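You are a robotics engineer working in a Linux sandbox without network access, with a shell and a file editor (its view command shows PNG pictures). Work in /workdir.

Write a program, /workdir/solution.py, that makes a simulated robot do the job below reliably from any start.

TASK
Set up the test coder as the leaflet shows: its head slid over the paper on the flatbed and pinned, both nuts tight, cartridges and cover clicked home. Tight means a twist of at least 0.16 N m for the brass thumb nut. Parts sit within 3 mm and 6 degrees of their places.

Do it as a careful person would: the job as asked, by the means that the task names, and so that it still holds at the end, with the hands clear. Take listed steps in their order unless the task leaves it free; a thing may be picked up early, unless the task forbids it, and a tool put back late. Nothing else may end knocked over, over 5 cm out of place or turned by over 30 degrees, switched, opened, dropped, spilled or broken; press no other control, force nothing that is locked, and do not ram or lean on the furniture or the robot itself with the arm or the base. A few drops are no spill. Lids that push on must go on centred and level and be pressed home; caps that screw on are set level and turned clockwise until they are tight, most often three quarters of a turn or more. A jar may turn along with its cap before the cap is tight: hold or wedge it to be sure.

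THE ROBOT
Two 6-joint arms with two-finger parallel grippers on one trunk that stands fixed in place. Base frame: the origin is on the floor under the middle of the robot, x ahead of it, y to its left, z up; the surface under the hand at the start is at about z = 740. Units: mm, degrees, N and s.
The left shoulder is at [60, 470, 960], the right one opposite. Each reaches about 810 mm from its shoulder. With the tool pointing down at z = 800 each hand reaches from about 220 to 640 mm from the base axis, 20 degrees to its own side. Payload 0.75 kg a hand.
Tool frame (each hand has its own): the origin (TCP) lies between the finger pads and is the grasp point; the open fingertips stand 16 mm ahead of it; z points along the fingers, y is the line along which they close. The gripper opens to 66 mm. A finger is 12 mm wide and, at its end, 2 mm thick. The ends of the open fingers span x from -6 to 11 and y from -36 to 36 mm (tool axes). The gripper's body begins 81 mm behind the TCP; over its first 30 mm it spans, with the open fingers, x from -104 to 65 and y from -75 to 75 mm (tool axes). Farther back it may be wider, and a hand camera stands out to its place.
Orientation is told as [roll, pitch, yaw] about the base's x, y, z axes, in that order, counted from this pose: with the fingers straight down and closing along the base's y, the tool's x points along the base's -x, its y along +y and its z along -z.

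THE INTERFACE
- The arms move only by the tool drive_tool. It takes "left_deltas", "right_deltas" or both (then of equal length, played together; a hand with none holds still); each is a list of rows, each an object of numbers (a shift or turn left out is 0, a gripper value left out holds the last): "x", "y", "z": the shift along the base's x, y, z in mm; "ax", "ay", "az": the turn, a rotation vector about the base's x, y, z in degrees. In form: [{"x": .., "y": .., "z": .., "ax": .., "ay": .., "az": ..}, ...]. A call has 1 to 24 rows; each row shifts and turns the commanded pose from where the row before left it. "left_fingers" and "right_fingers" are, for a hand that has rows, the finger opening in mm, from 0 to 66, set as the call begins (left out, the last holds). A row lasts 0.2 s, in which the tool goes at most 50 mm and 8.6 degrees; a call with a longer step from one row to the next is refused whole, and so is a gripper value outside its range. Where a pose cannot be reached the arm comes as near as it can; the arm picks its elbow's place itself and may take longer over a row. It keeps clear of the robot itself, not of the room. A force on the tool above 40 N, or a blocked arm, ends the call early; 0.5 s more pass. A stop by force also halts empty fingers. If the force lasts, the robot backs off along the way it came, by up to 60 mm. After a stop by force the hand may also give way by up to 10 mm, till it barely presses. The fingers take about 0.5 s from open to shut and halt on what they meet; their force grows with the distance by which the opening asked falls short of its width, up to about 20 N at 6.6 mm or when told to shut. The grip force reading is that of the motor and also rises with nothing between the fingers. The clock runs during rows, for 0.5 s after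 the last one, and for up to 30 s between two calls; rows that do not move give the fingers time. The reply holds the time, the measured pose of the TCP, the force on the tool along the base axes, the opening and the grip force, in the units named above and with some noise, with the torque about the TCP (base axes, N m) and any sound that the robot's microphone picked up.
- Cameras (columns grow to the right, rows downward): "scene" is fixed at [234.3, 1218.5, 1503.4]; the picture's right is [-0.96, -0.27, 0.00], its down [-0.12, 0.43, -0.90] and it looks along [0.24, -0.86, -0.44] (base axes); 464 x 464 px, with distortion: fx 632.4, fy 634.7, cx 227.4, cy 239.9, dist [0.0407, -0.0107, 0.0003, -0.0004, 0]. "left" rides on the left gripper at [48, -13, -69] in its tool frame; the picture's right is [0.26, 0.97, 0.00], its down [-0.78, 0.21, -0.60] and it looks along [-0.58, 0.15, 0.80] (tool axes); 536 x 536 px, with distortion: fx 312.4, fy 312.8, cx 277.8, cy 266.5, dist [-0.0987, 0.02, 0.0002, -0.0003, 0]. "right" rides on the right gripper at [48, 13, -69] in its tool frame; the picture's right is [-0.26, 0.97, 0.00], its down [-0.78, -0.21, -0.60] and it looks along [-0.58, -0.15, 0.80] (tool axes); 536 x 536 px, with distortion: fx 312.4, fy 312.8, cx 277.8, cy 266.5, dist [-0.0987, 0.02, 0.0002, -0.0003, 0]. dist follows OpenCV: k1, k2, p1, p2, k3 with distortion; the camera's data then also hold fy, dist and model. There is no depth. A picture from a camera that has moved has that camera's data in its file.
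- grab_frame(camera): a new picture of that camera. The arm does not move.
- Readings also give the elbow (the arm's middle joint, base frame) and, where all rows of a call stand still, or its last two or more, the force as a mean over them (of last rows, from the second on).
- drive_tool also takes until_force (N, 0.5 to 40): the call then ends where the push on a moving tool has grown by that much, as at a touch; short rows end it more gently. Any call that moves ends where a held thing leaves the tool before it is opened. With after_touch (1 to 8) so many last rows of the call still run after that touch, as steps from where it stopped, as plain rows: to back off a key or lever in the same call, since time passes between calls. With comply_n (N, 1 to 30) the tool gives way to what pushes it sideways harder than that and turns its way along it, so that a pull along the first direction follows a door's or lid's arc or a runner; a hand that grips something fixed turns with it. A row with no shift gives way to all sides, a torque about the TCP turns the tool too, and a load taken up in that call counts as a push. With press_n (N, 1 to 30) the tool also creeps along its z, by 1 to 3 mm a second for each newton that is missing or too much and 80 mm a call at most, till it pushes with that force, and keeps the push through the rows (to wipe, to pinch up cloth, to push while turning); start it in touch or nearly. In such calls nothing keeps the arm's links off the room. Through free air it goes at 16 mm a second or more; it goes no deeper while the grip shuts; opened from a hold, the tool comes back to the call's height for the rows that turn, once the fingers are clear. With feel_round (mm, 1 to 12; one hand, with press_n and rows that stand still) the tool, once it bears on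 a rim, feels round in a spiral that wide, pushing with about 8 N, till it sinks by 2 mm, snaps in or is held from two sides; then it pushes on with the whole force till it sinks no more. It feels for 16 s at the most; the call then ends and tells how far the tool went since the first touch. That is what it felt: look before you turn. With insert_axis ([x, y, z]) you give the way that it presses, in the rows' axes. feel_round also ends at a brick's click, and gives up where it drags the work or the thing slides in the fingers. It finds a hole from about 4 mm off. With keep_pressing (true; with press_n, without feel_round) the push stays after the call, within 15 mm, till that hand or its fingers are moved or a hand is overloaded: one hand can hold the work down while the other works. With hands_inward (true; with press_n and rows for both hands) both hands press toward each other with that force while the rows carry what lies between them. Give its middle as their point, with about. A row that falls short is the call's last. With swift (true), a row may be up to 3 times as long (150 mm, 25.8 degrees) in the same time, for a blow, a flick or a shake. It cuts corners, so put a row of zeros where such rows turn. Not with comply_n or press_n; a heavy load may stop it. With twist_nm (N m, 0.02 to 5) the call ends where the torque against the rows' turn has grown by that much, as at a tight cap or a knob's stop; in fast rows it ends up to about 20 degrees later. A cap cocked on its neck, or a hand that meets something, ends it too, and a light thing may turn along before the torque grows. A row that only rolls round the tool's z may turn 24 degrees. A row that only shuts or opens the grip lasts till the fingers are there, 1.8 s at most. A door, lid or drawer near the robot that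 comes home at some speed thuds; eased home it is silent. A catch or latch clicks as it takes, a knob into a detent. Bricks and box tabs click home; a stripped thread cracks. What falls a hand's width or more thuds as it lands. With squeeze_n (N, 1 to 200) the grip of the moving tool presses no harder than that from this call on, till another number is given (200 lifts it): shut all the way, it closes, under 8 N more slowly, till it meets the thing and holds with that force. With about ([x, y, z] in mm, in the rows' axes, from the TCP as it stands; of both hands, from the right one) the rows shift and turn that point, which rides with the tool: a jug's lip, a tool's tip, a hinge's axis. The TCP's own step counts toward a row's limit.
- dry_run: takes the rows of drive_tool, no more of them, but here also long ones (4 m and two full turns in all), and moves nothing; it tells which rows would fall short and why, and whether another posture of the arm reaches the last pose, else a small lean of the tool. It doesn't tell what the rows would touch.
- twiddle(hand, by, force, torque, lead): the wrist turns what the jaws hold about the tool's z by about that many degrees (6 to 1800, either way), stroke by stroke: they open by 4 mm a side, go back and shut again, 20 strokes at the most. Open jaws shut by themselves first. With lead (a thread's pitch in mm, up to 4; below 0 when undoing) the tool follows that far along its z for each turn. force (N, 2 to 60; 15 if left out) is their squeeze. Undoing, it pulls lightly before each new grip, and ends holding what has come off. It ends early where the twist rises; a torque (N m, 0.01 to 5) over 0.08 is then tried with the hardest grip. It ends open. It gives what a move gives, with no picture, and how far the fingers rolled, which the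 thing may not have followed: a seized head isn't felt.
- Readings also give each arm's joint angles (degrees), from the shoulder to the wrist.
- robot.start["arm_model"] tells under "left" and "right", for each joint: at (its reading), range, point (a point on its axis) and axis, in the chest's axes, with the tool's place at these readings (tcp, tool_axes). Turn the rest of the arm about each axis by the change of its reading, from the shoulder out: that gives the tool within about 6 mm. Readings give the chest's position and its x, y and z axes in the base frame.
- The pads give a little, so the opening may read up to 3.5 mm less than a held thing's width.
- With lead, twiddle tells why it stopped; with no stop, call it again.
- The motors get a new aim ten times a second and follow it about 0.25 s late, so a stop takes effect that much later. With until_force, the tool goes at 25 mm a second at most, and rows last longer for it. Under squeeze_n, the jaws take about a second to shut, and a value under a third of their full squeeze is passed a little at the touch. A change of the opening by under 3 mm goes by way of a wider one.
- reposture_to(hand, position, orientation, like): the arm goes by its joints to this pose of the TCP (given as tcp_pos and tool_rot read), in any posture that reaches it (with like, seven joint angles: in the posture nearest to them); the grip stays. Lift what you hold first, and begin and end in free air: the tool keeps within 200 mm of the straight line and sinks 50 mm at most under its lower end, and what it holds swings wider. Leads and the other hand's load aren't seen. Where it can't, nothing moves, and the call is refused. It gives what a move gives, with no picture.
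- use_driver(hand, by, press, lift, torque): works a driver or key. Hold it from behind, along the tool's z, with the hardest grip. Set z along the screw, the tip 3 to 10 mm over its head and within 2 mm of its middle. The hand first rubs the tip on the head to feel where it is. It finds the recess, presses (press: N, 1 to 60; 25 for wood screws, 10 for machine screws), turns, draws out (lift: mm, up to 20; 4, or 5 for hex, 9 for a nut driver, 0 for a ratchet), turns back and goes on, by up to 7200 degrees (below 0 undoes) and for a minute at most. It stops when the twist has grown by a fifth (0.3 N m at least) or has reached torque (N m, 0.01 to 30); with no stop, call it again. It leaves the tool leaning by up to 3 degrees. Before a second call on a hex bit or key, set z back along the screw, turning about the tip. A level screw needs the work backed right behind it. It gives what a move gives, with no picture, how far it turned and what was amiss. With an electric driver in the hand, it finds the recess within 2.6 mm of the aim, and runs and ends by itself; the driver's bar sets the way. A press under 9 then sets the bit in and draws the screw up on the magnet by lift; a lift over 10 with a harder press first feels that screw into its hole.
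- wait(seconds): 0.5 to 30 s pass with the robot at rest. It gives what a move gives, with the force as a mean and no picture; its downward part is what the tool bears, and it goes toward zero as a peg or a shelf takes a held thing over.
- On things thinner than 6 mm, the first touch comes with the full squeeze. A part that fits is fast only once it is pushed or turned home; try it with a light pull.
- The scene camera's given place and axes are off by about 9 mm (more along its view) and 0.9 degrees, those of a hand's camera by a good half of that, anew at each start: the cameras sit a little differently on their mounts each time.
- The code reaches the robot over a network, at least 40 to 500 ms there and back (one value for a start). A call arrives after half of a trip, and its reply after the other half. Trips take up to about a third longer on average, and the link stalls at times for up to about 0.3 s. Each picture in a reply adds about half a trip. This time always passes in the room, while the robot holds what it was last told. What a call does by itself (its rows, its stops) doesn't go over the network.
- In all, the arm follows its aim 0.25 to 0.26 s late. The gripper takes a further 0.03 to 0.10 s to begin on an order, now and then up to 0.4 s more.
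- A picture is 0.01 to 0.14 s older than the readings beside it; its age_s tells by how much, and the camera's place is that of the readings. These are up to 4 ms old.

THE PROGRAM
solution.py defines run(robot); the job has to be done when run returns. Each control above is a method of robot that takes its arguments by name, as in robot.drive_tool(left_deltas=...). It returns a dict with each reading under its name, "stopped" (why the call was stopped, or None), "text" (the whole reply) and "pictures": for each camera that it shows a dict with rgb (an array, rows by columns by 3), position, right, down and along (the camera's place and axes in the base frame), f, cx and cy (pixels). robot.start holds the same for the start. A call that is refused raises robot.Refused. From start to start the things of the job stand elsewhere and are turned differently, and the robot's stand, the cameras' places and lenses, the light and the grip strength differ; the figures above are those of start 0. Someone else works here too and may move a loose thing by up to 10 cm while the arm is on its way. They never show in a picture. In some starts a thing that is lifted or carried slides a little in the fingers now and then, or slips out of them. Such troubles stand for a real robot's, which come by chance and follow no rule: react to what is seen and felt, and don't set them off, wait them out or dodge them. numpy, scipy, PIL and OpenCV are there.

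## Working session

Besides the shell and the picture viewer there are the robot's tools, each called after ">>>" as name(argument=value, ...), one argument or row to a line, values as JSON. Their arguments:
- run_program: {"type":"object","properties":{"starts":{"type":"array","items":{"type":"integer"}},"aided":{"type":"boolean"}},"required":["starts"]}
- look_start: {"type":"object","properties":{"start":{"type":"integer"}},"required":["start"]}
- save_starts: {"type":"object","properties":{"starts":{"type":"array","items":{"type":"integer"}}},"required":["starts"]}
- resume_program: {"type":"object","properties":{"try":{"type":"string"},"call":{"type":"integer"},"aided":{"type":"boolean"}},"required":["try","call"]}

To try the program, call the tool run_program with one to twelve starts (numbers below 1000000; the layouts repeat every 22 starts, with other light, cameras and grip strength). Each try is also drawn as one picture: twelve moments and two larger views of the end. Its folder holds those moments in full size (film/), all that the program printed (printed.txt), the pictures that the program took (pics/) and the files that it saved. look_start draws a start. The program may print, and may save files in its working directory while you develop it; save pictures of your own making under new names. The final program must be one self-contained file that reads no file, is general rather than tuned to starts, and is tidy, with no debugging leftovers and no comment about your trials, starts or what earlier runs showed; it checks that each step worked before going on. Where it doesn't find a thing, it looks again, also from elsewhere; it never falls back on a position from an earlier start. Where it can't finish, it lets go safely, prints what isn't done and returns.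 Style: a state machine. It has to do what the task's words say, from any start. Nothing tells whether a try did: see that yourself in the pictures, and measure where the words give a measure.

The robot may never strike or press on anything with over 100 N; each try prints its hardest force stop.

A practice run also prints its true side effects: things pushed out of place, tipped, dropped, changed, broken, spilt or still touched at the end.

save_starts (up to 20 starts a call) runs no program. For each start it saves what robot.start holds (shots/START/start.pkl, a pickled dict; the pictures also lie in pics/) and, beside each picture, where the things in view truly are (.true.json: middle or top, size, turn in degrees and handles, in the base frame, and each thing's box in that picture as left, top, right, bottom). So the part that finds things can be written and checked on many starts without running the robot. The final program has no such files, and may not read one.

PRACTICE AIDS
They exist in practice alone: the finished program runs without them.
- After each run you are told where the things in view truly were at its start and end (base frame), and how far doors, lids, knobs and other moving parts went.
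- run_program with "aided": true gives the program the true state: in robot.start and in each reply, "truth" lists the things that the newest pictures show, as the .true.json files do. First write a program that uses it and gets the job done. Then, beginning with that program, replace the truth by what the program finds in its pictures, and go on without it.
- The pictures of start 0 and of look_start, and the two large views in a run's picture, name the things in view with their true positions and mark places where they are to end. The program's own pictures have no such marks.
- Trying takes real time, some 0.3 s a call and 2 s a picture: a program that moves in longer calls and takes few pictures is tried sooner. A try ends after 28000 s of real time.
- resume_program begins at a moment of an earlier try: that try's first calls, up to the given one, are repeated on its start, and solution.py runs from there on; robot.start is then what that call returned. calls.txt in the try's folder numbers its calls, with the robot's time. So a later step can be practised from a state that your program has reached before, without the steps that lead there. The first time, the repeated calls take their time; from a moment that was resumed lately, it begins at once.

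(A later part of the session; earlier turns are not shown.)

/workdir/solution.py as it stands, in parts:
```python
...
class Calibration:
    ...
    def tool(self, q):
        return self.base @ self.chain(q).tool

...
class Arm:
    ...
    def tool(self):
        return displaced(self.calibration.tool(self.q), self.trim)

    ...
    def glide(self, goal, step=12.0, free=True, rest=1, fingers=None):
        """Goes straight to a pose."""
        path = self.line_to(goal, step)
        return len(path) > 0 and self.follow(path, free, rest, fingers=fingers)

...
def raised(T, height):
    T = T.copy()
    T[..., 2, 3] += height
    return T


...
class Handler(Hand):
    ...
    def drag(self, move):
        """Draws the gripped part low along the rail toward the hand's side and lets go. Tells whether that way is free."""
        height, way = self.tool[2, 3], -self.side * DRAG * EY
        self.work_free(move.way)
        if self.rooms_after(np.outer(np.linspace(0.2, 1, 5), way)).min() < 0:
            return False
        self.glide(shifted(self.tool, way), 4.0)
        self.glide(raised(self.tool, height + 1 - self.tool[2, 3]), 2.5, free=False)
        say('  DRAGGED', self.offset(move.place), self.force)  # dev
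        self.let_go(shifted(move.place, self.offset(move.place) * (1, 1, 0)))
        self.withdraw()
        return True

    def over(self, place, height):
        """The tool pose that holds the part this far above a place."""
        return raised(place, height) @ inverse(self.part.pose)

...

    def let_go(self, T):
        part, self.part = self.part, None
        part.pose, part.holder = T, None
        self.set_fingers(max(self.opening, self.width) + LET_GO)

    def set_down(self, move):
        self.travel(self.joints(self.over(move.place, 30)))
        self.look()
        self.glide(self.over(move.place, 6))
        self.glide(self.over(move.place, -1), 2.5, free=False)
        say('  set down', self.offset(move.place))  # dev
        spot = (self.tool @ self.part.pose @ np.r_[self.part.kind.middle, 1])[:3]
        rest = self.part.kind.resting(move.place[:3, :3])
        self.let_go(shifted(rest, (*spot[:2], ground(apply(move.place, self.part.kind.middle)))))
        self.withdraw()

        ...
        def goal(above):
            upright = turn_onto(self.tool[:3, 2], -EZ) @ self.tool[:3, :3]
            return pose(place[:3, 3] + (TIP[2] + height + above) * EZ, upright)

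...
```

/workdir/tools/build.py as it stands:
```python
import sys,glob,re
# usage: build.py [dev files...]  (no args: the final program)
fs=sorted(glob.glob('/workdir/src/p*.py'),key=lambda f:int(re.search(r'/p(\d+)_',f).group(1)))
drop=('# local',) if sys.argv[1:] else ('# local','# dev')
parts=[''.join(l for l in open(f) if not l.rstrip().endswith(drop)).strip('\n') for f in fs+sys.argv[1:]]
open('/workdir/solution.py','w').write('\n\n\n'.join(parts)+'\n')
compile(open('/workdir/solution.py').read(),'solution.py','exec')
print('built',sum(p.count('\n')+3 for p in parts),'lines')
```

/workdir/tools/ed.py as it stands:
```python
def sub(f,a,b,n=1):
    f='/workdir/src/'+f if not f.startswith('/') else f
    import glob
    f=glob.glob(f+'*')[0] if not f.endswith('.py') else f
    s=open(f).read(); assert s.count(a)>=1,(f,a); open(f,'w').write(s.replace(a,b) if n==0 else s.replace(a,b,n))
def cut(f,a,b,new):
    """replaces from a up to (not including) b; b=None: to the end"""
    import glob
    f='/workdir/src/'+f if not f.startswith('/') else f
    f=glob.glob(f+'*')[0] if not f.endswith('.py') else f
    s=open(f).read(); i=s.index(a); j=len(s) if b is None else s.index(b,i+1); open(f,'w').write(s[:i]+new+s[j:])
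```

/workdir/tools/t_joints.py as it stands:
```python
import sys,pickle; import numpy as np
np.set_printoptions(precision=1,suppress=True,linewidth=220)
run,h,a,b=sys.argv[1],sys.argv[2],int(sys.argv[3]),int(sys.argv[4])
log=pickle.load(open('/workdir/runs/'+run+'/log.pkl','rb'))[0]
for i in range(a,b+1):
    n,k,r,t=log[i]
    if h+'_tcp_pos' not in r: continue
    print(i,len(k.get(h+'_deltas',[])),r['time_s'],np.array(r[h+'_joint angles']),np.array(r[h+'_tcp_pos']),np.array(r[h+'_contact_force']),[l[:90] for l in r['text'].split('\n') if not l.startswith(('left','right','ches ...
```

```bash
cd /workdir && grep -h "set down" runs/02[6-9]_*/say.txt runs/030_*/say.txt | sed 's/.*set down//' | tr -d '[]' | awk '{print $3}' | sort -n | awk '{a[NR]=$1} END{print NR, a[1], a[int(NR*0.1)], a[int(NR*0.5)], a[int(NR*0.9)], a[NR-3], a[NR-2], a[NR-1], a[NR]}'; grep -h "DRAGGED" runs/0*/say.txt | cut -c1-100
```

```text
198 -2.1 -1.2 -0.3 1.3 3.5 4. 4.1 9.3
[305]   DRAGGED [17.4 88.7 11. ] [-3.2  1.9  1.7]
[317]   DRAGGED [10.4 92.6  3.6] [-4.2  2.   1.3]
[312]   DRAGGED [ 8.8 88.3  4. ] [-8.   2.9  3.1]
[314]   DRAGGED [ 9.7 92.7  5.3] [-8.2  4.9  2.6]
[313]   DRAGGED [10.4 94.3  1.2] [ 4.5 -1.2 -4.6]
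```

```bash
cd /workdir && grep -H "set down" runs/02[6-9]_*/say.txt runs/030_*/say.txt | awk -F'set down' '{s=$2; gsub(/[\[\]]/,"",s); split(s,a," "); if (a[3]+0>3) print $0}' | cut -c1-140; grep -n "BLOCKED" src/p5_arm.py | head -3
```

```text
runs/026_start74/say.txt:[103]   set down [2.1 2.4 3.2]
runs/028_start114/say.txt:[493]   set down [ 2.2 -4.2  9.3]
runs/028_start90/say.txt:[68]   set down [0.2 0.5 3.5]
runs/029_start136/say.txt:[582]   set down [1.8 2.4 4. ]
runs/029_start92/say.txt:[278]   set down [2.2 1.  4.1]
runs/030_start271/say.txt:[483]   set down [1.5 1.4 3.2]
17:BLOCKED = 4.2
194:        return self.force[2] > BLOCKED
```

```bash
cd /workdir/tools && sed -n '/^\[48[0-9]\]/,/^\[499\]/p' ../runs/028_start114/say.txt | cut -c1-200 | head -24; timeout 100 python3 t_joints.py 028_start114 left 490 496 | cut -c1-200;  timeout 100 python3 t_joints.py 028_start114 right 490 496 | cut -c1-200
```

```text
[482]    orient failed 0.00 0
[482]    sees black cartridge 0.79 0.84 184 [ 0.2 -0.5 -0.2  0.  -0.1 -0.5]
[485]   pick miss3 [ 0.3  0.7 -2.2]  [-13.8   6.5   2.7]
[486]   shut 19.3 of 20.0
[488]    askew 0.71 90 [ -1.   -0.3   0.3 -12.5  -0.5 -22.8] flat would be [ -9.5   0.  -22.8]
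[488]    orient failed 0.00 0
[488] STATE carry cpu 351
[488] STATE rest cpu 351
[488] REST cost 2.9 [-72.8 138.9  23.   -0.1  -0.4 175.9] lean 41
[491]    askew 0.76 90 [ -1.5  -0.7   1.3 -10.3   0.3 -20.9] flat would be [ -9.5   0.  -22.8]
[491]    orient 0.81 525 [-0.1  0.   0.   0.  -0.  -0. ]
[493]   set down [ 2.2 -4.2  9.3]
[495] STATE choose cpu 353
[495] STATE fetch cpu 353
[495] FETCH black cartridge right cost 1.0 0.1 direct width 40 lean 8 [-71.2 134.7  53. ] 
[498]    orient 0.76 295 [-0.1  0.   0.  -0.   0.  -0. ]
[498]    sees black cartridge 0.89 0.91 129 [-2.   0.4 -0.1 -0.2  0.   0.6]
[501]   pick miss3 [ 0.8 -0.8 -0.6]  [ -6.7 -10.8   1.1]
[502]   shut 38.9 of 40
[503]    held  0.78 128 [ 1.  -0.1  0.1  0.  -0.1  0. ] foot [ 0.2 -0.1  0.6]
[505]    orient 0.79 192 [-0.  0. -0.  0.  0. -0.]
[505] STATE carry cpu 355
[505] STATE fit cpu 355
[505] FIT black cartridge cost 0.9 lean 8 q [ 40.2  49.9  55.8   7.3  69.3 128.1]
490 1 1352.2 [ 66.4  33.1   0.   95.3 -58.4  43.8 100.4] [374.7  43.5 846.3] [-2.1  4.8  0.8] []
492 4 1355.0 [ 67.2  35.8   0.   93.  -59.8  46.  104.2] [375.9  38.6 837. ] [-2.2  6.4  2.4] []
493 8 1357.5 [ 67.6  36.3   0.   93.  -61.8  46.1 105.7] [376.8  35.9 836. ] [-2.9  5.9 13.6] []
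494 2 1359.9 [ 67.6  36.3   0.   92.9 -61.5  46.1 105.3] [375.9  35.9 835.5] [-0.4  1.9  0.7] []
495 7 1362.2 [ 67.7  31.6   0.   91.6 -56.3  49.4  97.9] [375.3  35.3 879. ] [-0.1  0.  -4.2] []
496 16 1367.5 [ -0.2 -15.5   0.  100.1   0.1  94.9   0.1] [ 337.8  470.6 1093.1] [ 5.3 -0.8  3.2] []
490 0 1352.2 [ -0.3 -15.7   0.  100.5   0.3  94.8  -0.3] [ 336.2 -470.3 1092.4] [ 3.1  0.2 -0.1] []
492 0 1355.0 [ -0.3 -15.7   0.  100.5   0.3  94.8  -0.3] [ 336.1 -470.3 1092.4] [ 1.3 -0.8  0.1] []
493 0 1357.5 [ -0.3 -15.8   0.  100.5   0.3  94.8  -0.3] [ 336.1 -470.3 1092.5] [ 2.3 -0.3  0.5] []
494 0 1359.9 [ -0.3 -15.8   0.  100.5   0.3  94.8  -0.3] [ 336.  -470.3 1092.5] [ 1.7 -0.4 -0.3] []
495 0 1362.2 [ -0.3 -15.8   0.  100.6   0.3  94.8  -0.3] [ 336.  -470.3 1092.6] [ 1.5 -0.3 -0.6] []
496 0 1367.5 [ -0.3 -15.8   0.  100.6   0.3  94.8  -0.3] [ 335.9 -470.3 1092.7] [ 0.8 -0.1  0.8] []
```

```bash
cd /workdir && PYTHONPATH=tools python3 - <<'E'
from ed import *
sub('p11_', '''        self.glide(raised(self.tool, height + 1 - self.tool[2, 3]), 2.5, free=False)
''', '''        self.touch_down(raised(self.tool, height + 1 - self.tool[2, 3]))
''')
sub('p11_', '''        self.glide(self.over(move.place, -1), 2.5, free=False)
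''', '''        self.touch_down(self.over(move.place, -1))
''')
sub('p11_', '''    def let_go(self, T):
''', '''    def touch_down(self, goal):
        """Lowers the held part to a tool pose, and goes on where the joints stick short of it."""
        for _ in range(3):
            self.glide(goal, 2.5, free=False)
            if self.is_blocked or self.tool[2, 3] < goal[2, 3] + 3:
                return

    def let_go(self, T):
''')
E
python3 tools/build.py && grep -nE "\bsay\b|\btime\b|# dev|# local|open\(|pickle|print\(" solution.py; awk 'length>125' solution.py | wc -l; awk 'length>132 {print FNR": "length}' solution.py; sed -n 1,60p solution.py
```

```text
built 2769 lines
2450:        print("Giving up:", trouble)
2763:        print("Not done: " + ", ".join(undone) if undone else "The coder is set up.")
17
1346: 143
1917: 133
2142: 136
import collections
import copy
import functools
import itertools

import cv2
import numpy as np
from scipy.spatial import ConvexHull
from scipy.spatial.transform import Rotation

# ---------------------------------------------------------------------------------------------
# Geometry. Poses are 4 x 4 matrices; lengths are in mm and angles in degrees.
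# ---------------------------------------------------------------------------------------------

EX, EY, EZ = np.eye(3)
RAD = np.pi / 180


def unit(v):
    v = np.asarray(v, float)
    return v / np.maximum(np.linalg.norm(v, axis=-1, keepdims=True), 1e-12)


def turn(vector):
    """Rotation matrix of a rotation vector."""
    return cv2.Rodrigues(np.asarray(vector, float) * RAD)[0]


def turn_of(R):
    """Rotation vector of a rotation matrix."""
    return Rotation.from_matrix(R[:3, :3]).as_rotvec(degrees=True)


def pose(p=(0, 0, 0), R=None):
    T = np.eye(4)
    T[:3, 3] = p
    if R is not None:
        T[:3, :3] = R
    return T


def spin(angle, axis=EZ):
    return pose(R=turn(angle * axis))


def inverse(T):
    return pose(-T[:3, :3].T @ T[:3, 3], T[:3, :3].T)


def apply(T, X):
    return np.asarray(X, float) @ T[:3, :3].T + T[:3, 3]


def shifted(T, d):
    """The pose T moved by d along the outer axes."""
    return pose(T[:3, 3] + d, T[:3, :3])


def from_vector(v):
    return pose(v[:3], turn(v[3:]))
```

```bash
cd /workdir && cat > tools/unused.py <<'E'
import ast,collections,re
src=open('/workdir/solution.py').read(); t=ast.parse(src)
uses=collections.Counter()
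for n in ast.walk(t):
    if isinstance(n,ast.Name) and isinstance(n.ctx,ast.Load): uses[n.id]+=1
    if isinstance(n,ast.Attribute) and isinstance(n.ctx,ast.Load): uses[n.attr]+=1
for n in ast.walk(t):
    if isinstance(n,(ast.FunctionDef,ast.ClassDef)) and not uses[n.name] and not n.name.startswith('__'): print('unused def',n.name,n.lineno)
    if isinstance(n,ast.Attribute) and isinstance(n.ctx,ast.Store) and not uses[n.attr]: print('unused attr',n.attr,n.lineno)
    if isinstance(n,ast.Import):
        for a in n.names:
            if not uses[a.asname or a.name]: print('unused import',a.name)
for st in t.body:
    if isinstance(st,ast.Assign):
        for n in ast.walk(st):
            if isinstance(n,ast.Name) and isinstance(n.ctx,ast.Store) and not uses[n.id]: print('unused const',n.id,n.lineno)
for f in ast.walk(t):
    if isinstance(f,ast.FunctionDef):
        loads={n.id for n in ast.walk(f) if isinstance(n,ast.Name) and isinstance(n.ctx,ast.Load)}
        aug={n.target.id for n in ast.walk(f) if isinstance(n,ast.AugAssign) and isinstance(n.target,ast.Name)}
        for n in ast.walk(f):
            if isinstance(n,ast.Name) and isinstance(n.ctx,ast.Store) and n.id not in loads and n.id!='_': print('unused local',f.name,n.id,n.lineno)
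        for a in f.args.args:
            if a.arg not in loads and a.arg!='self': print('unused arg',f.name,a.arg,f.lineno)
import builtins
defined=set(dir(builtins))
for n in ast.walk(t):
    if isinstance(n,ast.Name) and isinstance(n.ctx,ast.Store): defined.add(n.id)
    if isinstance(n,(ast.FunctionDef,ast.ClassDef)): defined.add(n.name)
    if isinstance(n,ast.arg): defined.add(n.arg)
    if isinstance(n,(ast.Import,ast.ImportFrom)): defined|={a.asname or a.name for a in n.names}
    if isinstance(n,ast.ExceptHandler) and n.name: defined.add(n.name)
for n in ast.walk(t):
    if isinstance(n,ast.Name) and n.id not in defined: print('UNDEFINED',n.id,n.lineno)
E
python3 tools/unused.py; awk 'length>125 {print FNR": "$0}' solution.py | cut -c1-170
```

```text
unused local fetch attempt 2628
unused local inspect excess 2731
787:         self.doubt += np.minimum(0.4, 0.05 + 0.01 * np.abs(self.q - before).sum()) ** 2 + (0.2 * PLAY * (ways - self.ways)) ** 2
1346:         return total + grip[:, 5] + np.square(np.c_[trial[:, :2], trial[:, 3:5], rise, trial[:, 6:]] / (20, 14, 12, 3.5, 2.5, 1.5, 1.5)).sum(1)
1439:     X = np.array([np.maximum(apply(stance, kind.skin), (-np.inf, -np.inf, 12)) for stance in stances])[:, None] + spots[:, None]
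1459:                         for heading in range(0, 360 // (len(kind.twins) if stance is None and abs(each[2, 2]) > 0.9 else 1), 20)]
1697:     span = 1 if kind.is_round and upright else 180 if kind in (GUIDE, NUT, ROLLER) or len(kind.twins) == 2 and upright else 360
1698:     poses = [on_table(*centre[:2], heading, ground(spot)) @ shifted(stance, -body * (1, 1, 0)) for heading in range(0, span, 12)]
1711:     fits = [fit_part(views, kind, fit.pose, solids, spread=TUMBLED) for fit in sorted(fits, key=lambda fit: -fit.likeness)[:6]]
1719:         return [kind for kind in STOCK if kind.colour == colour and sum(part.kind is kind for part in scene.parts) < STOCK[kind]]
1760:         fits = [fit for fit in fits if fit and fit.expected > 80 and np.percentile(skin_gaps(kind, fit.pose, everything), 5) > -3]
1917:         best = likeliest(fit_shape(views, part.kind.shape, guess, ASKEW, (12, 8, 5, 3, 2), pinch) for guess in guesses + [part.pose])
1958:             return (obstacles.room(self, q, opening, load) > np.minimum(end_rooms - 3 + widening * off, TRAVEL_ROOM).min(1)).all()
1964:             return [q] + [p for p in lifted + drawn_in if np.isfinite(p).all() and p[4] < JOINT_HIGH[4] and is_free(q, p, widening)]
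1971:             for way in sorted(([self.q, a, b, goal] for a, b in itertools.product(stops(self.q, widening), stops(goal, widening))),
2058:         q = solve(np.array([pose((x, -self.side * y, TABLE_HEIGHT + height), turn(heading * EZ) @ turn(tilt * EY) @ FINGERS_DOWN)
2142:         is_near = np.linalg.norm(apply(goal, PINCH) - apply(move.tool, PINCH)) < 7 and angle_between(goal[:3, 1], move.tool[:3, 1]) < 12
2533:             for hand in sorted(self.hands, key=lambda each: each.side * apply(inverse(each.calibration.base), cells).mean(0)[1]):
2691:         if np.linalg.norm((apply(hand.tool, TIP) - nut.middle) * (1, 1, 0.2)) > 15 or angle_between(hand.tool[:3, 2], -EZ) > 10:
```

```bash
cd /workdir && sed -n '60,560p' solution.py
```

```text
    return pose(v[:3], turn(v[3:]))


def to_vector(T):
    return np.r_[T[:3, 3], turn_of(T)]


def difference(A, B):
    """Shift and turn, along the outer axes, that take the pose B to the pose A."""
    return np.r_[A[:3, 3] - B[:3, 3], turn_of(A[:3, :3] @ B[:3, :3].T)]


def displaced(T, d):
    return pose(T[:3, 3] + d[:3], turn(d[3:]) @ T[:3, :3])


def angle_between(a, b):
    return np.arccos(np.clip(unit(a) @ unit(b), -1, 1)) / RAD


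def turn_onto(a, b):
    """The least rotation that takes the direction a to the direction b."""
    return turn(unit(np.cross(a, b)) * angle_between(a, b))


def rectangle(x0, x1, y0, y1):
    return np.array([(x0, y0), (x1, y0), (x1, y1), (x0, y1)], float)


def circle(x, y, r, sides=32):
    a = np.arange(sides) * 2 * np.pi / sides
    return np.c_[x + r * np.cos(a), y + r * np.sin(a)]


class Shape:
    """Convex solids, with points along the edges that a camera may see of them.

    An edge point is a row of: place, tangent, the normals of the two faces that meet there, the
    way out of the thing, a colour key (inside less outside; zero for any contrast), the weight as
    an outline and the weight as a crease.
    """

    PLACE, TANGENT, FACE_A, FACE_B, OUT, KEY = (slice(k, k + 3) for k in range(0, 18, 3))
    OUTLINE, CREASE = 18, 19

    def __init__(self, step=3.0):
        self.step = step
        self.edges = np.zeros((0, 20))
        self.solids = []
        self.corners = []

    def line(self, a, b, face_a, face_b, out, key, outline, crease, frame):
        a, b = np.asarray(a, float), np.asarray(b, float)
        count = max(1, int(np.linalg.norm(b - a) / self.step + 0.5))
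        places = a + np.outer((np.arange(count) + 0.5) / count, b - a)
        ways = np.array([unit(b - a), face_a, face_b, unit(out)]) @ frame[:3, :3].T
        rest = np.r_[ways.ravel(), key, outline, crease]
        self.edges = np.vstack([self.edges, np.c_[apply(frame, places), np.tile(rest, (count, 1))]])

    def prism(self, outline, z0, z1, key=(0, 0, 0), weight=1.0, crease=0.6, foot=1.0, head=1.0,
              frame=np.eye(4)):
        """A solid over a convex counter-clockwise outline; one of many sides counts as round."""
        outline = np.asarray(outline, float)
        ahead = np.roll(outline, -1, 0)
        normals = unit(np.c_[(ahead - outline)[:, ::-1] * (1, -1), np.zeros(len(outline))])
        is_round = len(outline) > 12
        for a, b, n, before in zip(outline, ahead, normals, np.roll(normals, 1, 0)):
            for z, cap, share in ((z0, -EZ, foot), (z1, EZ, head)):
                if weight * share:
                    self.line((*a, z), (*b, z), n, cap, n + cap, key, weight * share, crease * share, frame)
            if weight:
                self.line((*a, z0), (*a, z1), n, before, n + before, key, weight,
                          0 if is_round else crease, frame)
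        keep = slice(None, None, max(1, len(outline) // 12) if is_round else 1)
        planes = np.c_[normals, -(normals[:, :2] * outline).sum(1)][keep]
        planes = np.vstack([planes, (0, 0, -1, z0), (0, 0, 1, -z1)])
        self.solids.append(planes @ inverse(frame))
        self.corners.append(apply(frame, [(*p, z) for p in outline[keep] for z in (z0, z1)]))
        return self

    def box(self, x0, x1, y0, y1, z0, z1, **style):
        return self.prism(rectangle(x0, x1, y0, y1), z0, z1, **style)

    def cylinder(self, x, y, r, z0, z1, **style):
        return self.prism(circle(x, y, r, 32 if r > 5 else 16), z0, z1, **style)

    def hull(self, points):
        """A solid round these points, with no edges to look for."""
        points = np.asarray(points, float)
        self.solids.append(np.unique(ConvexHull(points).equations.round(5), axis=0))
        self.corners.append(points)
        return self

    def patch(self, outline, z, key=(0, 0, 0), weight=1.0, sides=None, frame=np.eye(4)):
        """A flat mark on a face whose normal is the frame's z."""
        for k, (a, b) in enumerate(zip(outline, np.roll(outline, -1, 0))):
            if sides is None or k in sides:
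                out = (b[1] - a[1], a[0] - b[0], 0)
                self.line((*a, z), (*b, z), EZ, EZ, out, key, weight, weight, frame)
        return self

    def hole(self, x, y, r, z, weight=1.5, frame=np.eye(4)):
        return self.patch(circle(x, y, r, 16 if r < 6 else 28), z, DARK, weight, frame=frame)

    def at(self, T):
        moved = Shape(self.step)
        moved.edges = self.edges.copy()
        moved.edges[:, :15] = (self.edges[:, :15].reshape(-1, 3) @ T[:3, :3].T).reshape(-1, 15)
        moved.edges[:, self.PLACE] += T[:3, 3]
        back = inverse(T)
        moved.solids = [planes @ back for planes in self.solids]
        moved.corners = [apply(T, c) for c in self.corners]
        return moved

    def __add__(self, other):
        both = Shape(self.step)
        both.edges = np.vstack([self.edges, other.edges])
        both.solids = self.solids + other.solids
        both.corners = self.corners + other.corners
        return both


DARK = (-0.58, -0.58, -0.58)
BRIGHT = (0.58, 0.58, 0.58)


def stacked(solids):
    return np.vstack(solids), np.cumsum([0] + [len(s) for s in solids[:-1]])


def hidden(eye, X, solids, skin=0.4):
    """Which of the points X a solid hides from the eye."""
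    if not solids or not len(X):
        return np.zeros(len(X), bool)
    planes, starts = stacked(solids)
    planes = planes.astype(np.float32)
    near = (planes[:, :3] @ eye + planes[:, 3] + skin).astype(np.float32)[:, None]
    far = planes[:, :3] @ X.T.astype(np.float32) + (planes[:, 3:] + skin)
    with np.errstate(divide="ignore", invalid="ignore"):
        t = near / (near - far)
    enter = np.where(near > 0, np.where(far >= 0, 2, t), 0)
    leave = np.where((near <= 0) & (far > 0), t, 1)
    return (np.maximum.reduceat(enter, starts) < np.minimum.reduceat(leave, starts)).any(0)


def clearance(X, solids):
    """How far, at the least, each of the points X lies from the solids (below zero: inside)."""
    if not solids:
        return np.full(len(X), 1e3)
    planes, starts = stacked(solids)
    return np.maximum.reduceat(planes[:, :3] @ X.T + planes[:, 3:], starts).min(0)


# ---------------------------------------------------------------------------------------------
# Pictures, and fitting shapes to the edges in them.
# ---------------------------------------------------------------------------------------------


class View:
    """One picture of a hand camera. `pose` is the best estimate of where it was taken from."""

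    def __init__(self, picture):
        self.rgb = np.ascontiguousarray(picture["rgb"][:, :, :3])
        self.size = np.array(self.rgb.shape[1::-1])
        self.focal = np.array([picture["f"], picture.get("fy", picture["f"])], float)
        self.centre = np.array([picture["cx"], picture["cy"]], float)
        self.dist = np.array(picture.get("dist", np.zeros(5)), float)
        axes = np.array([picture["right"], picture["down"], picture["along"]], float).T
        self.told = pose(picture["position"], Rotation.from_matrix(axes).as_matrix())
        self.pose = self.told
        self.tones = cv2.GaussianBlur(self.rgb.astype(np.float32), (0, 0), 0.7) + 25
        self.glare = cv2.erode(np.minimum(1, np.maximum(0, self.tones.min(2) - 255) / 15), np.ones((3, 3)))
        self.blind = np.zeros(self.rgb.shape[:2], bool)

    @property
    def eye(self):
        return self.pose[:3, 3]

    def seen_from(self, T):
        """The same picture, taken to be seen from another pose."""
        view = copy.copy(self)
        view.pose = T
        return view

    def project(self, X):
        """Pixels of the points X; those far outside the field of view come to lie off the picture."""
        Y = (np.asarray(X, float) - self.eye) @ self.pose[:3, :3]
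        depth = np.maximum(Y[..., 2], 1e-3)
        x, y = Y[..., 0] / depth, Y[..., 1] / depth
        r2 = np.minimum(x * x + y * y, 3.0)
        k1, k2, p1, p2, k3 = self.dist
        radial = 1 + r2 * (k1 + r2 * (k2 + r2 * k3))
        u = x * radial + 2 * p1 * x * y + p2 * (r2 + 2 * x * x)
        v = y * radial + p1 * (r2 + 2 * y * y) + 2 * p2 * x * y
        return np.clip(np.stack([u, v], -1) * self.focal + self.centre, -5000, 5000)

    def rays(self, pixels):
        K = np.array([[self.focal[0], 0, self.centre[0]], [0, self.focal[1], self.centre[1]], [0, 0, 1]])
        flat = cv2.undistortPoints(np.asarray(pixels, float).reshape(-1, 1, 2), K, self.dist)[:, 0]
        return unit(np.c_[flat, np.ones(len(flat))]) @ self.pose[:3, :3].T

    def on_level(self, pixels, z):
        """Where the rays through these pixels meet the level z."""
        rays = self.rays(pixels)
        return self.eye + rays * ((z - self.eye[2]) / np.minimum(rays[:, 2], -1e-3))[:, None]

    def shows(self, pixels, border=3):
        inside = ((pixels > border) & (pixels < self.size - 1 - border)).all(-1)
        cell = np.clip(pixels + 0.5, 0, self.size - 1).astype(int)
        return inside & ~self.blind[cell[..., 1], cell[..., 0]]

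    def outline_mask(self, shape):
        """The pixels that the shape covers."""
        mask = np.zeros(self.rgb.shape[:2], np.uint8)
        for corners in shape.corners:
            points = (corners[:, None] + corners).reshape(-1, 3) / 2
            points = points[(points - self.eye) @ self.pose[:3, 2] > 2]
            if len(points) > 2:
                hull = cv2.convexHull(np.round(self.project(points) * 8).astype(np.int32))
                cv2.fillConvexPoly(mask, hull, 1, shift=3)
        return mask.astype(bool)

    def sample(self, image, pixels):
        pixels = pixels.astype(np.float32)
        return cv2.remap(image, pixels[..., 0], pixels[..., 1], cv2.INTER_LINEAR,
                         borderMode=cv2.BORDER_REPLICATE)


class Trace:
    """The edge points of a placed shape that a view should show."""

    def __init__(self, view, shape, others=()):
        edges = shape.edges
        to_eye = unit(view.eye - edges[:, Shape.PLACE])
        facing_a = (edges[:, Shape.FACE_A] * to_eye).sum(1)
        facing_b = (edges[:, Shape.FACE_B] * to_eye).sum(1)
        outline = (facing_a > 0) != (facing_b > 0)
        weight = np.where(outline, edges[:, Shape.OUTLINE], edges[:, Shape.CREASE])
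        weight = weight * (outline | (np.minimum(facing_a, facing_b) > 0.1))
        pixels = view.project(edges[:, Shape.PLACE])
        index = np.flatnonzero((weight > 0) & view.shows(pixels))
        index = index[~hidden(view.eye, edges[index, Shape.PLACE], shape.solids + list(others))]
        edges, pixels = edges[index], pixels[index]
        places = edges[:, Shape.PLACE]
        along = view.project(places + 0.1 * edges[:, Shape.TANGENT]) - pixels
        across = unit(along)[:, ::-1] * (1, -1)
        outward = ((view.project(places + 0.1 * edges[:, Shape.OUT]) - pixels) * across).sum(1)
        is_patch = (edges[:, Shape.FACE_A] * edges[:, Shape.FACE_B]).sum(1) > 0.999
        self.view, self.index, self.places, self.pixels = view, index, places, pixels
        self.across = across * np.where(outward < 0, -1, 1)[:, None]
        self.outline = outline[index]
        self.key = edges[:, Shape.KEY] * (self.outline | is_patch)[:, None]
        self.weight = weight[index] * np.minimum(1, np.linalg.norm(along, axis=1) * 10 * shape.step / 3)
        self.weight *= 1 - 0.8 * view.glare[pixels[:, 1].astype(int), pixels[:, 0].astype(int)]

    def contrast(self, reach):
        """Strength of the edge that each point stands for, at whole pixels across it."""
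        offsets = np.arange(-reach - 1, reach + 2)
        line = self.pixels[:, None] + offsets[:, None] * self.across[:, None]
        side = self.across[:, None, ::-1] * (1.2, -1.2)
        tones = sum(self.view.sample(self.view.tones, line + k * side) for k in (-1, 0, 1)) / 3
        tones = np.log(tones) if reach > 5 else tones / tones.mean(1, keepdims=True)
        fall = (tones[:, :-2] - tones[:, 2:]) / 2
        keyed = np.maximum((fall * self.key[:, None]).sum(2), 0)
        strength = np.where(self.key.any(1)[:, None], keyed, np.linalg.norm(fall, axis=2))
        return strength * self.view.shows(line[:, 1:-1], 1)

    def search(self, reach, least=0.02):
        """For each point the offset of the likeliest edge within reach, and the trust in it."""
        strength = self.contrast(reach + 1)
        left, mid, right = strength[:, :-2], strength[:, 1:-1], strength[:, 2:]
        peak = (mid >= left) & (mid > right) & (mid > least)
        offsets = np.arange(-reach, reach + 1)
        merit = peak * np.sqrt(np.minimum(mid, 0.3)) * np.exp(-0.5 * (offsets / (0.7 * reach)) ** 2)
        best = merit.argmax(1)
        rows = np.arange(len(best))
        a, b, c = left[rows, best], mid[rows, best], right[rows, best]
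        fine = np.clip(0.5 * (a - c) / np.minimum(a - 2 * b + c, -1e-9), -0.5, 0.5)
        return offsets[best] + fine, peak[rows, best] * np.minimum(1, b / (3 * least))

    def slopes(self, frame):
        """How each point moves across its edge when the shape shifts or turns in this frame."""
        moves = np.stack([self.view.project(self.places + 0.05 * axis) - self.pixels
                          for axis in frame[:3, :3].T], 1) / 0.05
        by_shift = (moves * self.across[:, None]).sum(2)
        return np.c_[by_shift, np.cross(apply(inverse(frame), self.places), by_shift) * RAD]


class Fit:
    """A fitted pose, its covariance, the share of expected edges found and how many were expected."""

    def __init__(self, T, covariance, share, expected):
        self.pose, self.covariance, self.share, self.expected = T, covariance, share, expected
        self.evidence = expected * (share - 0.4)


def likeliest(fits):
    return max(fits, key=lambda fit: fit.evidence)


def fit_shape(views, shape, guess, spread, reaches=(8, 5, 3, 2), frame=None, others=(), prior=None):
    """Moves the shape from the guess until its edges lie on those in the views.

    `spread` tells how far it may shift and turn, along the axes and about the origin of `frame`,
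    from the pose `prior` (the guess, unless given). A list of shapes gives one for each view.
    """
    shapes = shape if isinstance(shape, list) else [shape] * len(views)
    prior = guess if prior is None else prior
    frame = prior if frame is None else frame
    stiffness = np.diag(1 / np.square(np.asarray(spread, float)))
    offset = to_vector(inverse(frame) @ guess @ inverse(prior) @ frame)
    T, normal, share, expected = guess, stiffness, 0.0, 0.0
    for reach in reaches:
        traces = [Trace(view, each.at(T), others) for view, each in zip(views, shapes)]
        traces = [t for t in traces if len(t.index)]
        if not traces:
            return Fit(T, np.linalg.inv(stiffness), 0.0, 0.0)
        found = [t.search(reach) for t in traces]
        gaps, trust = (np.concatenate(column) for column in zip(*found))
        weight = np.concatenate([t.weight for t in traces])
        J = np.vstack([t.slopes(pose(apply(frame, offset[:3]), frame[:3, :3])) for t in traces])
        step = np.zeros(6)
        for width in np.geomspace(reach, max(0.6, reach / 4), 5):
            w = weight * trust / (1 + ((gaps - J @ step) / width) ** 2) ** 2 / (1.5 + reach / 4) ** 2
            normal = J.T @ (J * w[:, None]) + stiffness
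            step = np.linalg.solve(normal, J.T @ (w * gaps) - stiffness @ offset)
        offset = to_vector(displaced(from_vector(offset), step))
        T = frame @ from_vector(offset) @ inverse(frame) @ prior
        expected = weight.sum()
        share = (weight * trust * np.exp(-0.5 * ((gaps - J @ step) / 1.2) ** 2)).sum() / max(expected, 1e-6)
    return Fit(T, np.linalg.inv(normal), share, expected)


def best_moves(trace, frame, moves, count, reach=40, blur=2.0):
    """Of many small moves of a shape (rows of shift and turn), those that meet the most edges."""
    keep = np.flatnonzero(trace.weight > 0.2)[::max(1, len(trace.index) // 400)]
    strength = np.minimum(trace.contrast(reach)[keep] / 0.08, 1).astype(np.float32)
    strength = cv2.GaussianBlur(strength, (int(4 * blur) | 1, 1), blur)
    strength = np.pad(strength - strength.mean(1, keepdims=True), ((0, 0), (1, 1)))
    cells = np.rint(moves.astype(np.float32) @ trace.slopes(frame)[keep].T.astype(np.float32))
    cells = np.clip(cells + reach + 1, 0, 2 * reach + 2).astype(np.int32)
    merit = strength[np.arange(len(keep)), cells] @ trace.weight[keep]
    chosen = []
    for k in np.argsort(-merit)[:400]:
        if all(np.abs(cells[k] - cells[j]).mean() > 2 * blur for j in chosen):
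            chosen.append(k)
            if len(chosen) == count:
                break
    return moves[chosen], merit[chosen]


def grid(*axes):
    return np.array(list(itertools.product(*axes)), float)


# ---------------------------------------------------------------------------------------------
# The gripper, in its tool frame.
# ---------------------------------------------------------------------------------------------

OPEN = 66.0
TIP = np.array([2.5, 0.0, 16.0])
PINCH = np.array([2.5, 0.0, 10.0])

# Sections through a finger: z, the span in x, and the span in y beyond half the opening.
FINGER_SECTIONS = ((16.0, -2.0, 7.5, 0.0, 2.0), (-5.0, -9.7, 13.0, 2.1, 12.0), (-32.0, -19.5, 18.5, 4.8, 23.0),
                   (-48.0, -25.5, 28.5, 6.0, 26.0), (-68.0, -26.0, 24.0, 6.0, 27.0))
# The cameras' nominal poses, and boxes round the rest of the hand: a frame and the spans in its x, y and z.
MOUNTS = {"left": from_vector((47.75, -12.64, -68.6, -31.13, -23.98, 72.45)),
          "right": from_vector((47.8, 12.7, -69.86, -25.66, -33.36, 100.8))}
CAMERA_BOX = (-8, 8, -8, 8, -19, -2)
BODY_BOXES = ((np.eye(4), (-26, 20, -75, 75, -100, -79)), (np.eye(4), (20, 48, -16, 16, -90, -83)),
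              (np.eye(4), (-62, -26, -15, 15, -126, -100)), (np.eye(4), (-38, 20, -26, 26, -225, -100)),
              (from_vector((-82.5, 0, -104.7, 0, 25, 0)), (-21, 21, -21, 21, -25, 0)))


def finger_solids(opening):
    fingers = Shape()
    for side in (1, -1):
        rings = [[(x, side * (opening / 2 + y), z) for x in (x0, x1) for y in (y0, y1)]
                 for z, x0, x1, y0, y1 in FINGER_SECTIONS]
        fingers.hull(rings[0] + rings[1] + rings[2]).hull(rings[2] + rings[3] + rings[4])
    return fingers


def finger_edges(opening):
    """The outline of the fingers as their own camera sees it."""
    fingers = Shape(1.5)
    for side in (1, -1):
        def at(x, y, z):
            return np.array([x, side * (opening / 2 + y), z + 0.6])

        for a, b, out, weight in ((at(-2.46, 0.17, 13.56), at(-21.97, 5.62, -40), (-1, -side / 2, 0), 1),
                                  (at(-0.91, 0.01, 15.25), at(5.1, 0.1, 15.45), (0, -side, 0.3), 2),
                                  (at(7.96, 2.45, 14.27), at(15.95, 19.6, -25), (1, 0, 1), 1)):
            facing = unit((48, 0, -69) - a)
            fingers.line(a, b, facing, facing, out, DARK, weight, weight, np.eye(4))
    return fingers


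def find_mount(views, nominal):
    """The camera's pose in the tool frame, from where its pictures show the fingers."""
    views = [view.seen_from(nominal) for view in views]
    for view in views:
        view.blind = np.zeros_like(view.blind)
    shapes = [finger_edges(view.opening) for view in views]
    shifts = grid(*[np.arange(-13, 13.1, 1.0)] * 3)
    merit = np.zeros(len(shifts))
    for view, shape in zip(views, shapes):
        trace = Trace(view, shape)
        grey = cv2.GaussianBlur(np.log(view.tones).mean(2), (0, 0), 2.5)
        rise = np.dstack([cv2.Sobel(grey, cv2.CV_32F, *order) / 8 for order in ((1, 0), (0, 1))])
        pixels = view.project(trace.places[::5] + shifts[:, None])
        strength = (view.sample(rise, pixels) * trace.across[::5]).sum(2)
        merit += np.clip(strength, -0.05, 0.05) @ trace.weight[::5]
    frame = pose(nominal[:3, 3])
    fit = fit_shape(views, shapes, pose(shifts[merit.argmax()]), (5, 5, 5, 0.4, 0.4, 0.4), (8, 6, 4, 3, 2, 2),
                    frame, prior=np.eye(4))
    return inverse(fit.pose) @ nominal, fit.share


# ---------------------------------------------------------------------------------------------
# The coder. Its frame has the origin on the table, under the paper's middle line, with x away
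# from the robot. All planning is done in this frame.
# ---------------------------------------------------------------------------------------------

BED = 22.9
STUD_X, DOWEL_X, STUD_Y, STUD_TOP = -54.6, -22.6, 61.1, 47.0
FORK_X, FORK_TOP, FORK_END_TOP = -96.7, 44.6, 38.5
RAIL_X, CARRIAGE_TOP = 114.8, 121.7
HOLDER_X, HOLDER_TOP, BAY_FLOOR, BAY_PITCH = 34.4, 68.6, 33.0, 24.05
RING_Y, RING_TOP = 57.15, 64.1
RACK_X, RACK_Y, RACK_TOP = 120.4, -250.2, 14.6
HEAD_PARKED = 145.3

ALONG_Y = pose(R=turn((90, 0, 0)))
FACING_ROBOT = pose(R=np.array([[0, 0, -1], [-1, 0, 0], [0, 1, 0]]))


def ground(X):
    """The height of what a part would rest on at these places: the flatbed or the table."""
    return BED * ((X[..., 0] > -115) & (X[..., 0] < 132) & (X[..., 1] > -129) & (X[..., 1] < 230))


def on_rack(X):
    return (np.abs(X[..., 0] - 90) < 52) & (np.abs(X[..., 1] - RACK_Y) < 76)


def coder_frame():
    """The flatbed with its paper, studs, forks and rail, and the rack beside it."""
    s = Shape(4.0)
    s.box(-114.8, 132, -129, 229.6, 0, 22, weight=0.2, crease=0, head=0)
    s.patch(rectangle(-110.9, 94.1, 49.2, 222.3), BED, weight=0.6, sides=(1, 2, 3))
    s.patch(rectangle(-110.9, 94.1, -122.3, -49.2), BED, weight=0.6, sides=(0, 1, 3))
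    s.patch(rectangle(-113.4, 130, -49.2, 49.2), BED, (0.7, 0.6, -0.3), sides=(0, 2))
    for k in range(5):
        x = -110.8 + 52.1 * k
        s.patch(rectangle(x, x + 46, -43.4, 43.4), BED, (-0.3, -0.1, 0.95), 1.2, None if k < 4 else (3,))
    for side in (1, -1):
        s.cylinder(STUD_X, side * STUD_Y, 2.9, BED, STUD_TOP, weight=0.5, crease=0, head=0)
        s.cylinder(DOWEL_X, side * STUD_Y, 2.9, BED, 34, weight=0.5, crease=0, head=0)
        s.box(FORK_X - 10.9, FORK_X + 10.9, *sorted((side * 61.55, side * 65.05)), BED, FORK_END_TOP, crease=0.3)
        for way in (1, -1):
            prong = np.array([(4.6, BED), (10.9, BED), (10.9, FORK_TOP), (7.2, FORK_TOP), (4.6, 40.9)])
            s.prism((prong * (way, 1) + (FORK_X, 0))[::way], *sorted((side * 53.27, side * 61.05)),
                    crease=0.3, frame=ALONG_Y)
            s.box(*sorted((61.5 + way * 5.3, 61.5 + way * 11.8)), *sorted((RACK_Y + side * 52, RACK_Y + side * 60)),
                  1, 22.6, weight=0.5, crease=0.3, foot=0)
    s.cylinder(152, 43, 22, -57, 57, weight=0, frame=ALONG_Y)
    s.box(100.4, 128.7, 216.8, 228.1, 22, 116.5, weight=0.6, crease=0.2, foot=0)
    s.box(100.4, 128.7, -127.6, -116.6, 22, 116.5, weight=0.6, crease=0.2, foot=0)
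    s.box(104.6, 125, -120, 220, 79.3, 110.4).hole(RAIL_X, 0, 4.46, 110.4)
    s.box(101.3, 139.4, RACK_Y - 75, RACK_Y + 75, 0, RACK_TOP, foot=0)
    s.hole(RACK_X, RACK_Y + 40, 4.55, RACK_TOP).hole(RACK_X, RACK_Y - 40, 9.4, RACK_TOP)
    s.patch(rectangle(39.4, 101.3, RACK_Y - 75, RACK_Y + 75), 1, DARK, 0.5, (0, 2, 3))
    return s


def coder_head():
    """The carriage with the cartridge holder and the ring, standing over the paper."""
    s = Shape(3.0)
    s.box(94.6, 134.8, -31.7, 31.7, 113, CARRIAGE_TOP, foot=0).hole(RAIL_X, 0, 4.46, CARRIAGE_TOP)
    s.box(94.6, 103.5, -31.7, 31.7, 44, 114, weight=0.6, crease=0.3, head=0)
    s.box(126, 134.8, -31.7, 31.7, 70, 114, weight=0)
    s.box(57, 96, -19.8, 19.8, 48, 63.8, weight=0.5, crease=0.3, foot=0)
    s.box(10.05, 58.75, -38.4, 38.4, BAY_FLOOR, HOLDER_TOP, foot=0.3)
    for y in (-BAY_PITCH, 0, BAY_PITCH):
        s.patch(rectangle(HOLDER_X - 20.55, HOLDER_X + 20.55, y - 10.47, y + 10.47), HOLDER_TOP, DARK)
        s.patch(rectangle(y - 10.75, y + 10.75, 52, 67.3), -10.05, BRIGHT, 0.6, (1, 2, 3), FACING_ROBOT)
    s.cylinder(HOLDER_X, RING_Y, 14.55, 51.4, RING_TOP, weight=0.6, crease=0.4, foot=0.3)
    return s.hole(HOLDER_X, RING_Y, 9.36, RING_TOP, 0.8)


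# ---------------------------------------------------------------------------------------------
# The arms: kinematics, calibration against the coder, and moves that allow for joint friction.
# Joint vectors hold the six joints that move, as the motors read them.
# ---------------------------------------------------------------------------------------------

LINKS = np.array([305.9, 300.05, 199.8])
ELBOW_BEND = 11.22
JOINT_LOW = np.array([-170, -95, 22, -150, 14, -171])
JOINT_HIGH = np.array([170, 68.6, 165, 150, 122, 171])
```

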